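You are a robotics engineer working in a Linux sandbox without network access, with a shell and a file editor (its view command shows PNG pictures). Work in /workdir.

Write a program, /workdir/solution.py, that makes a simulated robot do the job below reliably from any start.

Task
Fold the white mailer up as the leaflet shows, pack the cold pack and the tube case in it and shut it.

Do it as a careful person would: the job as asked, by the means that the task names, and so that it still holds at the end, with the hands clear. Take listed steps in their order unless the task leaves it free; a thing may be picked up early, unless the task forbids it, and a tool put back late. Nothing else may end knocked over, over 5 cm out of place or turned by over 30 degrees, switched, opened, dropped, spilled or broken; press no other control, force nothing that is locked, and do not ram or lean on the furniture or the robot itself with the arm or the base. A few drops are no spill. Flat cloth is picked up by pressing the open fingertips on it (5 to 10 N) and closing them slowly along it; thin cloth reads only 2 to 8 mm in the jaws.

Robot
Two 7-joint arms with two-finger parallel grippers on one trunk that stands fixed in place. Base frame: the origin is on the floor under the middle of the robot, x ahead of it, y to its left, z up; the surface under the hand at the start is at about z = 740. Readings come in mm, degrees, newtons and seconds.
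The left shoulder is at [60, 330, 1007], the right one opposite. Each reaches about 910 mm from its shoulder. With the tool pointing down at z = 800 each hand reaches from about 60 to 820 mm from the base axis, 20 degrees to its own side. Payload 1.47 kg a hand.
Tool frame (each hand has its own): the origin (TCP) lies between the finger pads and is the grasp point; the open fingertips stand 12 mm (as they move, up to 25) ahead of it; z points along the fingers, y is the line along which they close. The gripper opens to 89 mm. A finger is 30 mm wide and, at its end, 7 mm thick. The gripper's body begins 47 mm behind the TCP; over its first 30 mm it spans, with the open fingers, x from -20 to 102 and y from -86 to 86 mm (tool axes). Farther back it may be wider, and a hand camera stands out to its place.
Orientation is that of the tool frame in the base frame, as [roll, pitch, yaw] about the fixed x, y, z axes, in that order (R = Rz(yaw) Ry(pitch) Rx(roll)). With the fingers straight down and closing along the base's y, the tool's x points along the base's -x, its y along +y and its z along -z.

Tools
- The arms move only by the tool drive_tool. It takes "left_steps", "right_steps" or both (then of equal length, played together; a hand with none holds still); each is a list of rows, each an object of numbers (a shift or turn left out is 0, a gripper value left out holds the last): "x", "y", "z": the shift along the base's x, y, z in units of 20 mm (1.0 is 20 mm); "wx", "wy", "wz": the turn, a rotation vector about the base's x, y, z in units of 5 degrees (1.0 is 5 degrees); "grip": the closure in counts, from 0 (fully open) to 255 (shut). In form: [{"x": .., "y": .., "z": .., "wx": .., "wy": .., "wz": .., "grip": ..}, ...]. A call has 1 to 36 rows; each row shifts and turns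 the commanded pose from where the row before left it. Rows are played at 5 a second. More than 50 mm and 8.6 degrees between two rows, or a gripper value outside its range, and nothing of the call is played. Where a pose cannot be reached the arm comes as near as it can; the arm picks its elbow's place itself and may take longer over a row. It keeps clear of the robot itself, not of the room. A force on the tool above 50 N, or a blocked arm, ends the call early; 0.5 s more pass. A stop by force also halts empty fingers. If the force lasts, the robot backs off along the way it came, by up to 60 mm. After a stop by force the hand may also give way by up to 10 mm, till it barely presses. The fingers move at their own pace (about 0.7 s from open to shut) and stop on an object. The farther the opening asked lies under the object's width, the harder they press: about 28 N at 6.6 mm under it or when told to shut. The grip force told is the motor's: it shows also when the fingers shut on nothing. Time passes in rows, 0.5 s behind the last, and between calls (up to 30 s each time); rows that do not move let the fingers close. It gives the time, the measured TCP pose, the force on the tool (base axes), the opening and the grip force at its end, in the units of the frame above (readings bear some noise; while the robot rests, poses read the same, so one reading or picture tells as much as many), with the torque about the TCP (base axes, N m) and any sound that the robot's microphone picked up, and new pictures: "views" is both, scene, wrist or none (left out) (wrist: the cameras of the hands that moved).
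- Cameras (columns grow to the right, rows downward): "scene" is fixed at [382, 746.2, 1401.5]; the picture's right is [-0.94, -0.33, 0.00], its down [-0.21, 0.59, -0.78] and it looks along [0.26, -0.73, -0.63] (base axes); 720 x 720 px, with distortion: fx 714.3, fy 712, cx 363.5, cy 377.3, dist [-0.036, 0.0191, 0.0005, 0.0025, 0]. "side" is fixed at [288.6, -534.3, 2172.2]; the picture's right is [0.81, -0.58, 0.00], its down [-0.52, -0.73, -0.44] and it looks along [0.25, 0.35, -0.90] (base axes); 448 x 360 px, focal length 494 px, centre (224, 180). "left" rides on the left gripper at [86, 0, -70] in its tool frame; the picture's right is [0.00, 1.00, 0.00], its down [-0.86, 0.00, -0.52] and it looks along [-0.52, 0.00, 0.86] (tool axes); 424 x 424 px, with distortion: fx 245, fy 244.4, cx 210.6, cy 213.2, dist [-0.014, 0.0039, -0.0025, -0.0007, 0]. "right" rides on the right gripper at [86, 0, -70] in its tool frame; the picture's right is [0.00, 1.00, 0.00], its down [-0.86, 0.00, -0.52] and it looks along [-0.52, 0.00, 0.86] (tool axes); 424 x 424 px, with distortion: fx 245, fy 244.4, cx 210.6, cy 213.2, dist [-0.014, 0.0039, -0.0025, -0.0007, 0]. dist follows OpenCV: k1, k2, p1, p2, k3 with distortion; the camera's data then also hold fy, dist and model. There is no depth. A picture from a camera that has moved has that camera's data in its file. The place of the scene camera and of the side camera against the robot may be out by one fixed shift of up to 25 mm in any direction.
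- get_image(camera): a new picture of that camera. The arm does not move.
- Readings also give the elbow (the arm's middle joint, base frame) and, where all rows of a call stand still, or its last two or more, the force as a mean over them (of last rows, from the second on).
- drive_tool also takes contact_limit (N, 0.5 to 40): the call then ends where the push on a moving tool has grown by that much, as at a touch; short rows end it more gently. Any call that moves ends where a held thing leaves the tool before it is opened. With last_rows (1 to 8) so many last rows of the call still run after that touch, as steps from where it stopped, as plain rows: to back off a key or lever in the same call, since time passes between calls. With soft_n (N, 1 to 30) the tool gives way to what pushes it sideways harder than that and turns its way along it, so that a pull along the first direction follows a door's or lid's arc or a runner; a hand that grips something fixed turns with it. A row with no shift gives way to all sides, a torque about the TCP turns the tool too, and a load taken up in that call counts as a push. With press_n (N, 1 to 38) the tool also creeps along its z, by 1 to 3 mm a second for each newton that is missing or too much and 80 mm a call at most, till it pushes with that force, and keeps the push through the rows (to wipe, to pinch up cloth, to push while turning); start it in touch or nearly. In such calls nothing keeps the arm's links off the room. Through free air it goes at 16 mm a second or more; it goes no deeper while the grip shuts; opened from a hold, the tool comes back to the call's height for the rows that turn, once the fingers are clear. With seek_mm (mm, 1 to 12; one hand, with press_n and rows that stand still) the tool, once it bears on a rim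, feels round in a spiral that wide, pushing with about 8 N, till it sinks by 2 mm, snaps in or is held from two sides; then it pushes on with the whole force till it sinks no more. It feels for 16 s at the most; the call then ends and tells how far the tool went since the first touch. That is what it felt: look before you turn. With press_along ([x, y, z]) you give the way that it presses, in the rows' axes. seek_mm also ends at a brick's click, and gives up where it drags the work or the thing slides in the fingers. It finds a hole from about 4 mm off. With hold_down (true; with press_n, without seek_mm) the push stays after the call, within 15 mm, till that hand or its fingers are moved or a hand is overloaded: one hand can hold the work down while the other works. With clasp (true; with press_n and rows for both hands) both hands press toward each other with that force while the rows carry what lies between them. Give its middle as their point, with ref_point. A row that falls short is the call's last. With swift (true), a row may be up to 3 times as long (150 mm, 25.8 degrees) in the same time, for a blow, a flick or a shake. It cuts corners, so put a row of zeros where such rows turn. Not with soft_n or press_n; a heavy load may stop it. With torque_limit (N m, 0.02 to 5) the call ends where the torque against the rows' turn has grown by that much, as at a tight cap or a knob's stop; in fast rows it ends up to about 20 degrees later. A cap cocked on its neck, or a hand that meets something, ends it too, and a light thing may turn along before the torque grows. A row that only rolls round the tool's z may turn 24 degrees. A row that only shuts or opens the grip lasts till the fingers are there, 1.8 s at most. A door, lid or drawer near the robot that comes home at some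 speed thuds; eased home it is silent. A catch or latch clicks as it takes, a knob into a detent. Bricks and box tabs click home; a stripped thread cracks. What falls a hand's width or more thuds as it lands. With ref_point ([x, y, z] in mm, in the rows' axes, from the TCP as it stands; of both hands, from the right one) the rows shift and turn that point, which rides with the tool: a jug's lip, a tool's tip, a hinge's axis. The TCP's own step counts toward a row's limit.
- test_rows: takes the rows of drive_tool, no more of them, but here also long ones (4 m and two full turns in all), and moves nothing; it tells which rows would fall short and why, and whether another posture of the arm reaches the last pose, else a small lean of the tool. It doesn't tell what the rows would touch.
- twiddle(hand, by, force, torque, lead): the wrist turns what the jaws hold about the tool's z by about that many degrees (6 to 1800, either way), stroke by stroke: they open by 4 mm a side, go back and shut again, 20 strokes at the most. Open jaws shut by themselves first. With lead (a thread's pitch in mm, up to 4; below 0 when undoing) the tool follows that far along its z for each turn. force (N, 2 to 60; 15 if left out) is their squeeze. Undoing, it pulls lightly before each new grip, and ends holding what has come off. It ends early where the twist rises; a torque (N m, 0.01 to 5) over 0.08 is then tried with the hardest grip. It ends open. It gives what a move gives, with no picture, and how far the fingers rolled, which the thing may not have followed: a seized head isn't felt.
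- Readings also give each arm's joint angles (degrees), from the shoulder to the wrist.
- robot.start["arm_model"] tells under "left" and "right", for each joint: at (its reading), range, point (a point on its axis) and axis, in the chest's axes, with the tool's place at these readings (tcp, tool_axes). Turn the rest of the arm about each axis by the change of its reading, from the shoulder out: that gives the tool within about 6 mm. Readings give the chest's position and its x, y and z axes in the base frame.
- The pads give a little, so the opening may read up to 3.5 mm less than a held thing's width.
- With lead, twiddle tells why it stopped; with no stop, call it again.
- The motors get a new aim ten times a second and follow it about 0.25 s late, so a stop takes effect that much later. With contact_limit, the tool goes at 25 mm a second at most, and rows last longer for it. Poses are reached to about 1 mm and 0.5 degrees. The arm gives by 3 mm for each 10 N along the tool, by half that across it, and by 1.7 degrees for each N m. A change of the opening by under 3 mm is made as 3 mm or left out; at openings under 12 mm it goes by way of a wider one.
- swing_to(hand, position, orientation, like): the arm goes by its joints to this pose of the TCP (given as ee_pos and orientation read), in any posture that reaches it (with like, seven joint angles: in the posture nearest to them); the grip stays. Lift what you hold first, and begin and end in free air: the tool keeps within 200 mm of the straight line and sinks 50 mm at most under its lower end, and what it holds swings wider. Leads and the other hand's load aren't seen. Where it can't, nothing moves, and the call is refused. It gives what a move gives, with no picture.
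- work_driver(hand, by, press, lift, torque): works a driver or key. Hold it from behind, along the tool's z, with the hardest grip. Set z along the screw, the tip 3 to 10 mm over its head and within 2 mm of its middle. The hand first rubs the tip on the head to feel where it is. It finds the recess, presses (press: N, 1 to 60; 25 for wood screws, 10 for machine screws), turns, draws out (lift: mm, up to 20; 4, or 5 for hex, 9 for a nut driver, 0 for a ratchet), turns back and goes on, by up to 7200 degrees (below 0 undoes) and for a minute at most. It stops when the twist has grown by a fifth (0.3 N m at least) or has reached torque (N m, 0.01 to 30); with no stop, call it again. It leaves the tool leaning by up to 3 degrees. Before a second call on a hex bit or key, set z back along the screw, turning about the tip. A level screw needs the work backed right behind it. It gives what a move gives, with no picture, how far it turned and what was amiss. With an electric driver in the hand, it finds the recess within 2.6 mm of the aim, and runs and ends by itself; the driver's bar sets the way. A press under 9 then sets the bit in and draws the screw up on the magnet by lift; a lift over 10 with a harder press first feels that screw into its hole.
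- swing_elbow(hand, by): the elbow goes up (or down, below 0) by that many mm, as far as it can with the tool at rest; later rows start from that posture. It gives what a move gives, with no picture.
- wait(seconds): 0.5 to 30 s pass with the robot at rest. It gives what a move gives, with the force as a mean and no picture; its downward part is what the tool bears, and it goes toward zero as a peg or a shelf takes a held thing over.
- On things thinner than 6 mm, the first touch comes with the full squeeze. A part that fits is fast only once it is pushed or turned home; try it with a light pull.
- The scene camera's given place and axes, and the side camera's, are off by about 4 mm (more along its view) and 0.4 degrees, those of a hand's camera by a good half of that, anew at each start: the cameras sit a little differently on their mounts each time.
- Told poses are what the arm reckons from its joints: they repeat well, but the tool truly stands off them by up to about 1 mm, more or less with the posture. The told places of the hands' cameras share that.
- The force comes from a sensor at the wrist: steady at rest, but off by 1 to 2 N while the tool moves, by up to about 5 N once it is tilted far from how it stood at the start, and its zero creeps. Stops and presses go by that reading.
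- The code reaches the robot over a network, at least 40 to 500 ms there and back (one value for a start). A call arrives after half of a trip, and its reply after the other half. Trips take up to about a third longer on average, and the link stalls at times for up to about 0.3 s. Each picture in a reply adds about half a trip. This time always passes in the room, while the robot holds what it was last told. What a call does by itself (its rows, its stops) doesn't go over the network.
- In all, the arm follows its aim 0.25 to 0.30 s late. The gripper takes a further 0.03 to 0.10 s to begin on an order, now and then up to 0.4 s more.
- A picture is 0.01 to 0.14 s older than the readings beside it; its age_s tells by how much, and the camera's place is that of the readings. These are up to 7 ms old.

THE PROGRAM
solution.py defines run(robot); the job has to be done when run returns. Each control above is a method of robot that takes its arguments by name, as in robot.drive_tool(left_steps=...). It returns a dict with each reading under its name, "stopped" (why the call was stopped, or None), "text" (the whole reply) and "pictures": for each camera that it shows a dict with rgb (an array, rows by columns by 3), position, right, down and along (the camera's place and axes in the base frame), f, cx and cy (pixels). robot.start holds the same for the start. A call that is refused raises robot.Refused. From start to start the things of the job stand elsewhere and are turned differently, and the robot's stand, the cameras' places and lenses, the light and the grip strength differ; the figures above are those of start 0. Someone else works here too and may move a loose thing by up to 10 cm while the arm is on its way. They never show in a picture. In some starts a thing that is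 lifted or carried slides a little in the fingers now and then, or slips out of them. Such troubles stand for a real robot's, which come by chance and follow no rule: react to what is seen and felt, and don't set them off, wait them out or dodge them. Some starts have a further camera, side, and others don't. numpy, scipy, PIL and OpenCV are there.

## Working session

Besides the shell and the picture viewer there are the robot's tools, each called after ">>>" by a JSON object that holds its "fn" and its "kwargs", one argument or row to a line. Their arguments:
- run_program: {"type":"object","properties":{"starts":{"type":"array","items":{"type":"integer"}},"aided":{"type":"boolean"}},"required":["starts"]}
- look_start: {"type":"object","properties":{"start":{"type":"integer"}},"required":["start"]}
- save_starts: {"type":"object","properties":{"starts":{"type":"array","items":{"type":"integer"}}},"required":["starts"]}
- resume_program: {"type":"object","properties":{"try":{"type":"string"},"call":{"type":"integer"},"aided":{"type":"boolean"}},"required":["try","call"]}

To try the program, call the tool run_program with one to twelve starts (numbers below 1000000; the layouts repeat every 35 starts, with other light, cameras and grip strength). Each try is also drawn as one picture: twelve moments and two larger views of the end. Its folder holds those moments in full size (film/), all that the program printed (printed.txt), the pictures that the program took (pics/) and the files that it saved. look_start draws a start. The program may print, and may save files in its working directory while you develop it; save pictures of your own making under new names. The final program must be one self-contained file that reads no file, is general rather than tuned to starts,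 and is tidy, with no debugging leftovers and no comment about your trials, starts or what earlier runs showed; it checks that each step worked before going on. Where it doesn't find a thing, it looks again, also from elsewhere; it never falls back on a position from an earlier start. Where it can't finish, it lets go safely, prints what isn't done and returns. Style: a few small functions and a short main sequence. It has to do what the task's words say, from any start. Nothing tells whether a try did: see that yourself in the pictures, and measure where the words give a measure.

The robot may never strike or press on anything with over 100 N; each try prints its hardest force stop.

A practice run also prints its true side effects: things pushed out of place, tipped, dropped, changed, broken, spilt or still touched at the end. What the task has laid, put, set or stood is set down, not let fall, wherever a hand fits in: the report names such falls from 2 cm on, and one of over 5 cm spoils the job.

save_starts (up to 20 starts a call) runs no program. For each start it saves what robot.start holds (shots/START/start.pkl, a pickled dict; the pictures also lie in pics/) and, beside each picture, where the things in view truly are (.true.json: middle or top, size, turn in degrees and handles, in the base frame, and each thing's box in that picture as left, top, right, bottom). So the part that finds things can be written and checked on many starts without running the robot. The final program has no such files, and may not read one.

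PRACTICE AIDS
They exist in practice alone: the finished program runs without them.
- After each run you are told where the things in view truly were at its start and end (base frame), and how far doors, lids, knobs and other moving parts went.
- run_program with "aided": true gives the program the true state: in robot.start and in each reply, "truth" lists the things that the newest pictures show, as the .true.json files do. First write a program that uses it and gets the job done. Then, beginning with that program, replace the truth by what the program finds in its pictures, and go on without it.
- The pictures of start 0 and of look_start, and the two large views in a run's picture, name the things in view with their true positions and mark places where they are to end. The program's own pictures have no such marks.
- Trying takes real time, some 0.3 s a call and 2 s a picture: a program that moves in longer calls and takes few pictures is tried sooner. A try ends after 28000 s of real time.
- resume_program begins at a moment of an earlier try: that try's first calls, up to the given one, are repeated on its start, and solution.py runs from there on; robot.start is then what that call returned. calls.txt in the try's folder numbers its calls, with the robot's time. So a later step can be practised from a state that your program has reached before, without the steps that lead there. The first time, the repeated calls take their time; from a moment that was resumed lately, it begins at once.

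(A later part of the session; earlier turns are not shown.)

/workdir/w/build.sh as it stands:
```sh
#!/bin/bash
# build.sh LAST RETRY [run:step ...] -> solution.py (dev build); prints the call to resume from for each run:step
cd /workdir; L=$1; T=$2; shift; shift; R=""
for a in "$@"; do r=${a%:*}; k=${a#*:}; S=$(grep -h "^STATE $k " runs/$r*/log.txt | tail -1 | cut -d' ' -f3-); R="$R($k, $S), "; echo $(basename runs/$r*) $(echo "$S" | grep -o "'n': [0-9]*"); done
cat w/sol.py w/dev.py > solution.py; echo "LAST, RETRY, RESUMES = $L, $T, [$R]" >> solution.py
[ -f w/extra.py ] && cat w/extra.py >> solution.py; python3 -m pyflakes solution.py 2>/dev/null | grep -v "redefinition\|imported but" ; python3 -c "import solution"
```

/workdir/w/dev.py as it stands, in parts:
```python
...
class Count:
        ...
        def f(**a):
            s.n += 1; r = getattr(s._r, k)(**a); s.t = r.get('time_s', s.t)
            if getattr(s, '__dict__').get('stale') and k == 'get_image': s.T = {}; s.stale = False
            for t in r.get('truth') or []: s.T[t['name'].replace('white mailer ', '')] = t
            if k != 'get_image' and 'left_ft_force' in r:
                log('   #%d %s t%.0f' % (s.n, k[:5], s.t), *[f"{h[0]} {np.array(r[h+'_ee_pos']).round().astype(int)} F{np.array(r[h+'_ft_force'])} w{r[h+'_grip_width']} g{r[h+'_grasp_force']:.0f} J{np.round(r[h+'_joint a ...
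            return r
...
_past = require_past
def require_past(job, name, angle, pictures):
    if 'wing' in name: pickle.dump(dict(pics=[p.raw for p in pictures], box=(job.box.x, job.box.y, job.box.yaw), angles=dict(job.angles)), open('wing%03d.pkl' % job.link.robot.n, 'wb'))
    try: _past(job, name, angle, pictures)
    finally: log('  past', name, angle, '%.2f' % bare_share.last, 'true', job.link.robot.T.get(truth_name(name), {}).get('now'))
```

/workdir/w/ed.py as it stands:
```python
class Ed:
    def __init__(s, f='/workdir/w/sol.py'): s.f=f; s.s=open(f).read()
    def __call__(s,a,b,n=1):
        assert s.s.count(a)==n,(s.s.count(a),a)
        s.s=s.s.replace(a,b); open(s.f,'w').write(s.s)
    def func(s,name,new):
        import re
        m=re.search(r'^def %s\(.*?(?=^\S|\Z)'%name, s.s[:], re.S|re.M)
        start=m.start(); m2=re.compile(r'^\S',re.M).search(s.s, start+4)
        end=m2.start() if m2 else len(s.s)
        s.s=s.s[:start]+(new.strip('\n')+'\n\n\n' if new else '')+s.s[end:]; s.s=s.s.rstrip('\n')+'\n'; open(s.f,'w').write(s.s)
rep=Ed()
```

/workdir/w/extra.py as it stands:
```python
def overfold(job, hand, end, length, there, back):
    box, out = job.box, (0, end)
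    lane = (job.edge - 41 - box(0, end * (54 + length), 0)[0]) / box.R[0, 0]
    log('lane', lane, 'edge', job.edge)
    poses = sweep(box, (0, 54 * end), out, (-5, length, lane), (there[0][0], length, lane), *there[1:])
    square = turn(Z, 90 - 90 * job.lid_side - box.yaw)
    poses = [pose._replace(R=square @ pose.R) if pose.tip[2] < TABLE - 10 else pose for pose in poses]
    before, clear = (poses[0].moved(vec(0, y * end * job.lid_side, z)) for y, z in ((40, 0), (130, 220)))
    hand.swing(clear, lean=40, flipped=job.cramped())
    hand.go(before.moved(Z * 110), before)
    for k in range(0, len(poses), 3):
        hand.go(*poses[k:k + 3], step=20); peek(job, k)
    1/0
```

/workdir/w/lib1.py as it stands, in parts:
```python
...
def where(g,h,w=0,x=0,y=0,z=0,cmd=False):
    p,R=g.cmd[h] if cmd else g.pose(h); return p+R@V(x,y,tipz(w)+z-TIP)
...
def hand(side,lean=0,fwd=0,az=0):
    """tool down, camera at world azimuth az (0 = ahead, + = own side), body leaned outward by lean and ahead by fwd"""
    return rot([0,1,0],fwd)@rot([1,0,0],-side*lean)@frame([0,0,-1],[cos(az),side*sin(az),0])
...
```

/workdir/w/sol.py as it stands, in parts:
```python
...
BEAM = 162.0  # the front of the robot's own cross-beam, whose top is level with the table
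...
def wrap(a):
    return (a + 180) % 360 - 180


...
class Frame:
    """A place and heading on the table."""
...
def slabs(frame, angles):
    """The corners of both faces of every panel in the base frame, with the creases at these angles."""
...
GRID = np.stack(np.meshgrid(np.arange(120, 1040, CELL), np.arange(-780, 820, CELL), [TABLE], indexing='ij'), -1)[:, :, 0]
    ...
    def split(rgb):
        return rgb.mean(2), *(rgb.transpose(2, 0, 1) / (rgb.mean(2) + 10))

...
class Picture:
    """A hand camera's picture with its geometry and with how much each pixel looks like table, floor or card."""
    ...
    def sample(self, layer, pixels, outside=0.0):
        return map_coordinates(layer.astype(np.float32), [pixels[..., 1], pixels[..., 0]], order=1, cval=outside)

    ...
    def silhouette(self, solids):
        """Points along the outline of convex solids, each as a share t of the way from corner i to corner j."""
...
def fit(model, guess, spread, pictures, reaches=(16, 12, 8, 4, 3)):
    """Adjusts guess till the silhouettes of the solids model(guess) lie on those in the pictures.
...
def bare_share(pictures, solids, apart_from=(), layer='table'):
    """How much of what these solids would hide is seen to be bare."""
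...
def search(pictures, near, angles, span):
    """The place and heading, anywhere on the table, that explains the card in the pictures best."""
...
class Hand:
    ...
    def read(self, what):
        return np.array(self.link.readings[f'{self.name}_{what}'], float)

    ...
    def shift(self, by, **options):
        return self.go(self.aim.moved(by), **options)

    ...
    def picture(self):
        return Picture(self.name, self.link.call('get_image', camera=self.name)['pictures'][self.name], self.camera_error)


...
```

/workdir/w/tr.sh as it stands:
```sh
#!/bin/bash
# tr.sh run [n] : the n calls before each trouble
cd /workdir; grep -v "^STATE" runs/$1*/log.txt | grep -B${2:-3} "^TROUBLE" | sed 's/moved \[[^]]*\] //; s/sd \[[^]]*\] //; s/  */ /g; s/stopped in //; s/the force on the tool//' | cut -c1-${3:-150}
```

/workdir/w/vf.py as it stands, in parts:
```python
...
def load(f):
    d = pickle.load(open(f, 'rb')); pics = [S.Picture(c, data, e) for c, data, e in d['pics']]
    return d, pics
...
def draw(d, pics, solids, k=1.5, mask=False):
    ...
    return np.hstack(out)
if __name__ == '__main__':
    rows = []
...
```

>>> {"fn": "resume_program", "kwargs": {
  "try": "066_start14",
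  "call": 70,
  "aided": true
}}

```text
start 14: the program ran to its end; ended at 168 s after 43 calls; force stops 0; side effects: mailer back is still touched; mailer lid is still touched; mailer is still touched; mailer front is still touched; picture: runs/067_start14/film.png
truly, at the start (base frame, mm): white mailer middle [544.0, 140.0, 741.0], turned -49.0 degrees; cold pack middle [458.0, 399.0, 748.0], turned -68.0 degrees; white mailer inside top [547.0, 143.0, 743.0], turned -49.0 degrees; tube case middle [620.0, -237.0, 751.0], turned 170.0 degrees; white mailer left inner wall middle [417.0, 287.0, 741.0], turned to 0.0 degrees (shut 90.0, open 0.0); white mailer left wall top middle [439.0, 261.0, 741.0], turned to 0.0 degrees (shut 90.0, open 0.0); white mailer left back ear middle [533.0, 281.0, 741.0], turned to 0.0 degrees (shut 90.0, open 0.0); white mailer left outer wall middle [462.0, 235.0, 741.0], turned to -0.0 degrees (shut 90.0, open 0.0); white mailer left lid wing middle [603.0, 331.0, 741.0], turned to 0.0 degrees (shut 90.0, open 0.0); white mailer left front ear middle [406.0, 171.0, 741.0], turned to -0.0 degrees (shut 90.0, open 0.0); white mailer back wall middle [609.0, 196.0, 741.0], turned to -0.0 degrees (shut 90.0, open 0.0); white mailer lid middle [672.0, 251.0, 741.0], turned to -0.0 degrees (shut 90.0, open 0.0); white mailer front wall middle [479.0, 84.0, 741.0], turned to 0.0 degrees (shut 90.0, open 0.0); white mailer right front ear middle [555.0, -1.0, 741.0], turned to -0.0 degrees (shut 90.0, open 0.0); white mailer tuck flap middle [733.0, 303.0, 741.0], turned to -0.0 degrees (shut 90.0, open 0.0); white mailer right outer wall middle [626.0, 45.0, 741.0], turned to -0.0 degrees (shut 90.0, open 0.0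)
truly, at the end (base frame, mm): white mailer middle [420.0, -69.0, 742.0], turned -22.0 degrees; cold pack middle [457.0, 461.0, 748.0], turned -68.0 degrees; white mailer inside top [421.0, -65.0, 743.0], turned -22.0 degrees; tube case middle [673.0, -256.0, 751.0], turned 170.0 degrees; white mailer front wall middle [387.0, -148.0, 741.0], turned to 0.3 degrees (shut 90.0, open 0.0); white mailer left back ear middle [338.0, 2.0, 773.0], turned to -58.6 degrees (shut 90.0, open 0.0); white mailer lid middle [406.0, -102.0, 809.0], turned to -26.5 degrees (shut 90.0, open 0.0); white mailer back wall middle [429.0, -45.0, 755.0], turned to 155.2 degrees (shut 90.0, open 0.0); white mailer left lid wing middle [308.0, -63.0, 809.0], turned to 0.2 degrees (shut 90.0, open 0.0); white mailer left outer wall middle [304.0, -21.0, 741.0], turned to -0.3 degrees (shut 90.0, open 0.0); white mailer left front ear middle [282.0, -104.0, 741.0], turned to 0.0 degrees (shut 90.0, open 0.0); white mailer tuck flap middle [387.0, -149.0, 871.0], turned to 1.2 degrees (shut 90.0, open 0.0); white mailer left wall top middle [272.0, -8.0, 741.0], turned to -0.0 degrees (shut 90.0, open 0.0); white mailer right lid wing middle [503.0, -142.0, 809.0], turned to 0.5 degrees (shut 90.0, open 0.0); white mailer right front ear middle [493.0, -189.0, 742.0], turned to 0.6 degrees (shut 90.0, open 0.0); white mailer left inner wall middle [240.0, 5.0, 741.0], turned to -0.0 degrees (shut 90.0, open 0.0)
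truly, parts that move: white mailer left inner wall turns from 90 (shut) to 0 (open) degrees: 0 at the start, 0 to 0 on the way, -0 at the end; white mailer left wall top turns from 90 (shut) to 0 (open) degrees: 0 at the start, 0 to 0 on the way, -0 at the end; white mailer left back ear turns from 90 (shut) to 0 (open) degrees: 0 at the start, -58.6 to 0.2 on the way, -58.6 at the end; white mailer left outer wall turns from 90 (shut) to 0 (open) degrees: -0 at the start, -0.5 to 0.1 on the way, -0.3 at the end; white mailer left lid wing turns from 90 (shut) to 0 (open) degrees: 0 at the start, 0 to 0.2 on the way, 0.2 at the end; white mailer left front ear turns from 90 (shut) to 0 (open) degrees: -0 at the start, -0 to -0 on the way, 0 at the end; white mailer back wall turns from 90 (shut) to 0 (open) degrees: -0 at the start, -0.1 to 155.2 on the way, 155.2 at the end; white mailer lid turns from 90 (shut) to 0 (open) degrees: -0 at the start, -26.5 to 13.1 on the way, -26.5 at the end
FAIL ['STEP 2 raise_back_wall call 70 t 125.3'] ZeroDivisionError('division by zero') | ^^^^^^^^^^^^^^^^^^^^^^^^^^^^^^^^^^^^^^^^^^^^^^^^^^^
```

```bash
cd /workdir; grep "peek\|lane" runs/067*/log.txt | cut -c1-120
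```

```text
lane -81.66182614940965 edge 347.19
  peek 0 [393.0, -55.0, 742.0] 1.0 
  peek 3 [397.0, -58.0, 746.0] -3.0 BW=7 FW=5 LID=6
  peek 6 [404.0, -60.0, 749.0] -8.0 BW=14 FW=8 LID=12 FLAP=3
  peek 9 [409.0, -61.0, 749.0] -13.0 BW=30 FW=8 LID=13
  peek 12 [413.0, -61.0, 746.0] -16.0 BW=53 FW=5 LID=11 FLAP=-3
  peek 15 [420.0, -62.0, 746.0] -21.0 BW=73 FW=5 LID=9 FLAP=-3
  peek 18 [422.0, -64.0, 747.0] -24.0 BW=90 FW=6 LID=8
  peek 21 [422.0, -64.0, 744.0] -24.0 BW=101 FW=3 LID=7
  peek 24 [422.0, -64.0, 742.0] -24.0 BW=110 LID=6
  peek 27 [422.0, -64.0, 742.0] -24.0 BW=124
  peek 30 [421.0, -64.0, 742.0] -23.0 BW=135
  peek 33 [421.0, -65.0, 742.0] -23.0 BW=141 LBE=-7 LID=-3
  peek 36 [420.0, -68.0, 742.0] -22.0 BW=146 LBE=-19 LID=-10
  peek 39 [420.0, -69.0, 742.0] -22.0 BW=155 LBE=-56 LID=-26
    overfold(job, pusher, 1, 223, [(10,), (45, 223, lane), (100, 223, lane), (105, 72, lane), (156, 72, lane)],
             [(95, 72, lane), (95, 223, lane), (70, 223, lane)])
```

```bash
cd /workdir/w; nproc; rm extra.py; cat > ev.py <<'E'
"""ev.py 'old=>new' ... : fit statistics over saved pickles with source substitutions"""
import sys, glob, pickle, types, numpy as np, re, os
from multiprocessing import Pool
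import cv2; cv2.setNumThreads(1)
src = open('/workdir/w/sol.py').read()
for a in sys.argv[1:]:
    if '=>' in a:
        o, n = a.split('=>'); assert o in src, o; src = src.replace(o, n)
S = types.ModuleType('S'); exec(src, S.__dict__)
def one(f):
    d = pickle.load(open(f, 'rb')); m = d['truth'].get('white mailer')
    if not m or len(d['pics']) > 2 or np.hypot(*(np.array(d['box'][:2]) - m['centre'][:2])) > 12 or abs(S.wrap(d['box'][2] - m['yaw'])) > 6: return
    pics = [S.Picture(c, data, e) for c, data, e in d['pics']]; folds = d['folds']; k = d['slack']
    model = lambda v: S.slabs(S.Frame(*v[:3]), dict(zip(folds, v[3:])))
    a, sp = zip(*folds.values()); v, doubt, n = S.fit(model, (*d['box'], *a), (k, k, k / 2, *sp), pics); so = model(v)
    iv = sum(np.isfinite(p.sample(p.ground, p.silhouette(so)[3], np.nan)).sum() for p in pics)
    return f[14:], v[0] - m['centre'][0], v[1] - m['centre'][1], S.wrap(v[2] - m['yaw']), n, n / max(iv, 1), max(doubt[:3] * (1, 1, 2)), S.bare_share(pics, so), len(pics)
if __name__ == '__main__':
    pats = [a for a in sys.argv[1:] if '=>' not in a] or ['060', '066']
    fs = sorted(f for p in pats for f in glob.glob(f'/workdir/runs/{p}*/fit*.pkl'))
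    R = [r for r in Pool().map(one, fs) if r]; A = np.array([r[1:] for r in R]); np.set_printoptions(precision=2, suppress=True)
    print(len(R), 'rms', np.sqrt((A[:, :3] ** 2).mean(0)), 'max', np.abs(A[:, :3]).max(0), 'n pct', np.percentile(A[:, 3], [0, 2, 10, 50]), 'ratio', np.percentile(A[:, 4], [0, 2, 10, 50]), 'doubt', np.percentile(A[:, 5], [98, 100]), 'bare', np.percentile(A[:, 6], [90, 98, 100]).round(3) * 100)
    for r in sorted(R, key=lambda r: r[5])[:3] + sorted(R, key=lambda r: -np.hypot(r[1], r[2]))[:3]: print('  ', r[0], np.array(r[1:]))
E
export OMP_NUM_THREADS=1; time python3 ev.py; python3 ev.py "(high - low > 0.5)=>(high - low > 0.33)"; python3 ev.py "(high - low > 0.5)=>(high - low > 0.33)" "gripper = (light < 42) |=>gripper = (light < 42) & ((light < 26) | (cv2.blur(g - (r + b) / 2, (3, 3)) < 0.09)) |"
```

```text
2
289 rms [1.08 0.93 0.4 ] max [3.02 4.61 1.86] n pct [ 13.    59.04  93.   179.  ] ratio [0.19 0.51 0.67 0.83] doubt [1.87 3.16] bare [0.3 0.5 0.8]
   066_start9/fit223_4.pkl [-0.29  0.39  0.57 13.    0.19  3.09  0.    1.  ]
   066_start9/fit198_4.pkl [-1.9   1.19  0.63 17.    0.21  3.16  0.    1.  ]
   066_start9/fit248_4.pkl [-1.38  0.91  0.68 14.    0.23  3.1   0.    1.  ]
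   060_start4/fit005_15.pkl [  2.8    4.5    0.11 179.     0.76   0.86   0.     2.  ]
   060_start6/fit005_15.pkl [ -1.44   4.61   0.63 174.     0.69   0.67   0.     2.  ]
   060_start2/fit005_15.pkl [  0.88   4.26  -0.11 149.     0.59   0.67   0.01   2.  ]
289 rms [1.07 0.92 0.4 ] max [2.99 4.61 1.7 ] n pct [ 22.  72.  94. 185.] ratio [0.36 0.63 0.71 0.84] doubt [1.76 2.88] bare [0.2 0.5 0.8]
   066_start9/fit198_4.pkl [-1.61 -0.32  0.68 27.    0.36  2.49  0.    1.  ]
   066_start9/fit223_4.pkl [-0.42  0.01  0.92 22.    0.4   2.88  0.    1.  ]
   066_start9/fit248_4.pkl [-1.35 -0.31  0.82 23.    0.44  2.66  0.    1.  ]
   060_start4/fit005_15.pkl [  2.8    4.5    0.11 179.     0.76   0.86   0.     2.  ]
   060_start6/fit005_15.pkl [ -1.44   4.61   0.63 174.     0.69   0.67   0.     2.  ]
   060_start2/fit005_15.pkl [  1.     4.3   -0.14 151.     0.6    0.65   0.01   2.  ]
289 rms [1.06 0.89 0.38] max [2.99 4.61 1.15] n pct [ 52.    78.28  94.8  202.  ] ratio [0.51 0.66 0.72 0.85] doubt [1.76 1.98] bare [0.4 0.7 1.5]
   066_start9/fit085_15.pkl [ 2.22 -0.97 -0.22 80.    0.51  1.14  0.    1.  ]
   066_start9/fit079_15.pkl [ -0.4   -0.59  -0.11 184.     0.57   0.66   0.     2.  ]
   060_start2/fit005_15.pkl [  1.     4.3   -0.14 151.     0.6    0.65   0.01   2.  ]
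   060_start4/fit005_15.pkl [  2.79   4.5    0.11 179.     0.76   0.86   0.     2.  ]
   060_start6/fit005_15.pkl [ -1.44   4.61   0.63 174.     0.69   0.67   0.     2.  ]
   060_start2/fit005_15.pkl [  1.     4.3   -0.14 151.     0.6    0.65   0.01   2.  ]
real	0m20.369s
user	0m37.369s
sys	0m1.583s
```

```bash
cd /workdir/w; python3 - <<'E'
from ed import rep
rep("(high - low > 0.5)","(high - low > 0.33)")
rep("""        gripper = (light < 42) | (np.arange(len(light))[:, None] > self.centre[1] + 0.62 * self.focal[1])
        self.table = np.clip((g - (r + b) / 2) / 0.135, 0, 1) * ~gripper
""","""        green = g - (r + b) / 2
        black = light < np.where(cv2.blur(green, (3, 3)) > 0.09, 26, 42)
        gripper = black | (np.arange(len(light))[:, None] > self.centre[1] + 0.62 * self.focal[1])
        self.table = np.clip(green / 0.135, 0, 1) * ~gripper
""")
rep('''def search(pictures, near, angles, span):
    """The place and heading, anywhere on the table, that explains the card in the pictures best."""
''','''def search(pictures, near, angles, span):
    """The place and heading that explain the card in the pictures best, within span degrees and 4 mm for each."""
    too_far = np.linalg.norm(GRID - near.origin, axis=2) > 4 * span
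''')
rep("        score, solids = 0, slabs(Frame(near.x, near.y, yaw), angles)","        score, solids = -10.0 * too_far, slabs(Frame(near.x, near.y, yaw), angles)")
rep("span=64 if job.lid_side else 180","span=56 if job.lid_side else 180")
rep("With a span it may lie anywhere, turned by up to that much. If unsure","With a span it is searched for first. If unsure")
rep("""    overfold(job, pusher, 1, 223, [(10,), (45, 223, lane), (100, 223, lane), (105, 72, lane), (156, 72, lane)],
""","""    overfold(job, pusher, 1, 223, (55, 14), [(16, 223, lane), (100, 223, lane), (105, 72, lane), (156, 72, lane)],
""")
rep("overfold(job, pusher, -1, 63, [(35,), (80, 63, lane), (144, 70, lane)], [(72, 63, lane)])","overfold(job, pusher, -1, 63, (35,), [(80, 63, lane), (144, 70, lane)], [(72, 63, lane)])")
rep('''def overfold(job, hand, end, length, there, back):
    """Comes under a long wall's free edge beside the table, bends it far past upright and lets it take the set."""''','''def overfold(job, hand, end, length, beside, there, back):
    """Comes under a long wall's free edge, bends it far past upright and lets it take the set.

    The finger goes through the angles of beside outside the table's edge, and then through the keys of there and back.
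    """''')
rep("(-5, length, lane), (there[0][0], length, lane), *there[1:])","*[(angle, length, lane) for angle in (-5, *beside)], *there)")
rep("job.edge - 41 -","job.edge - 40 -")
rep("(102 if crossing else 88)","(101 if crossing else 86.5)")
rep("max(job.edge + 32, BEAM + 228)","max(job.edge + 32, BEAM + 227)")
rep("abs(angle) < 2.5 and abs(shift[0]) < 5","abs(angle) < 1.4 and abs(shift[0]) < 5")
E
python3 - <<'E'
import pickle, glob, numpy as np, sol as S, cv2, vf
ims=[]
for f in sorted(glob.glob('../runs/066*/wing*.pkl')):
    d,pics=vf.load(f); box=S.Frame(*d['box']); so=S.slabs(box,d['angles'])
    name=pics[0].camera+' wing'; st=S.slabs(box,{**d['angles'],name:65})[list(S.PANELS).index(name)]
    s=S.bare_share(pics,[st],so,'ground'); print(f[8:],name,round(s,2))
    if s<0.8 and len(ims)<2 and ('13' not in f[:22] or not ims): ims.append(vf.draw(d,pics,so+[st],1.5)[:400])
cv2.imwrite('m.png',np.hstack(ims))
E
```

```text
066_start13/wing231.pkl right wing 1.0
066_start13/wing254.pkl left wing 0.5
066_start13/wing288.pkl left wing 0.5
066_start13/wing322.pkl left wing 0.52
066_start20/wing205.pkl right wing 1.0
066_start20/wing228.pkl left wing 0.92
066_start24/wing232.pkl right wing 1.0
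066_start24/wing255.pkl left wing 0.7
066_start27/wing203.pkl left wing 1.0
066_start27/wing226.pkl right wing 1.0
```

View /workdir/w/m.png

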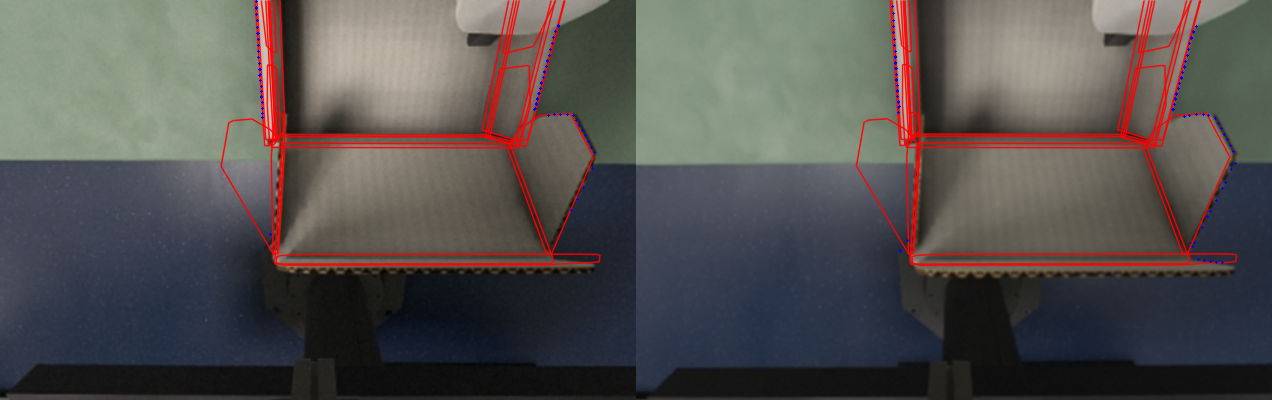

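```bash
cd /workdir/w; python3 - <<'E'
from ed import rep
rep("def require_past(job, name, angle, pictures):","def require_past(job, name, angle, pictures, share=0.5):")
rep("'ground') > 0.5, f'the {name} is not folded')","'ground') > share, f'the {name} is not folded')")
rep("require_past(job, wing, 65, [hand.picture()])","require_past(job, wing, 72, [hand.picture()], 0.25)")
E
sed -i 's/^def require_past(job, name, angle, pictures):/def require_past(job, name, angle, pictures, share=0.5):/; s/_past(job, name, angle, pictures)$/_past(job, name, angle, pictures, share)/' dev.py
python3 - <<'E'
import pickle, glob, numpy as np, sol as S, cv2, vf
for f in sorted(glob.glob('../runs/066*/wing*.pkl')):
    d,pics=vf.load(f); box=S.Frame(*d['box']); so=S.slabs(box,d['angles'])
    name=pics[0].camera+' wing'; st=S.slabs(box,{**d['angles'],name:72})[list(S.PANELS).index(name)]
    print(round(S.bare_share(pics,[st],so,'ground'),2), end=' ')
E
cd ..; echo; w/tr.sh 066_start24 6 170
w/build.sh 20 True
```

```text
1.0 0.51 0.51 0.54 1.0 0.92 1.0 0.73 1.0 1.0 
 item tube case [650.8 -31.1 179.6] ([652.0, -31.0, 751.0], 180.0, 0)
 #9 swing t18 r [651 -31 954] F[-0.1 0.3 -0.1] w0.0 g17 J[26 42 1 59 0 79 27] 
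 #10 drive t20 r [651 -31 874] F[-0.1 0.1 0.3] w88.8 g0 J[26 44 1 69 0 67 28] 
 item tube case [651.5 -30.7 179.7] ([652.0, -31.0, 751.0], 180.0, 0)
 #12 drive t21 r [652 -31 811] F[ 0.2 -0.1 0.1] w72.0 g0 J[26 48 1 73 -1 60 28] 
 #13 drive t24 r [652 -30 780] F[0.7 0.6 2.4] w72.0 g0 J[27 51 0 73 -1 56 28] row 8 (right hand):  changed by as much as was asked; the commanded pose now lies on the row
TROUBLE Trouble('the fingers meet something at the tube case')
--
 #271 drive t664 l [724 526 810] F[0. 0.8 0.3] w78.8 g0 J[-16 56 -1 58 2 66 83] 
 #272 drive t666 l [724 526 769] F[0.4 0.7 0.2] w78.8 g0 J[-16 59 -2 59 2 62 83] 
 #273 drive t669 l [724 526 770] F[-0.3 0.5 1.8] w55.2 g21 J[-16 59 -2 59 2 62 82] 
 #274 drive t670 l [724 526 785] F[ 0.6 0.5 -0.2] w55.2 g21 J[-16 58 -2 59 2 63 82] 
 in hand [ 0.6 -2.5 1. ] est [723.7 527.2 763.6] ([725.0, 523.0, 764.0], -80.0, 0)
 #276 drive t673 l [695 430 786] F[0.4 0.5 0.6] w44.3 g0 J[-8 46 -1 81 1 54 87] row 5 (left hand): the held thing left the tool; the commanded pose is now the measured on
TROUBLE Trouble('row 5 (left hand): the held thing left the tool; the commanded pose is now the measured one')
```

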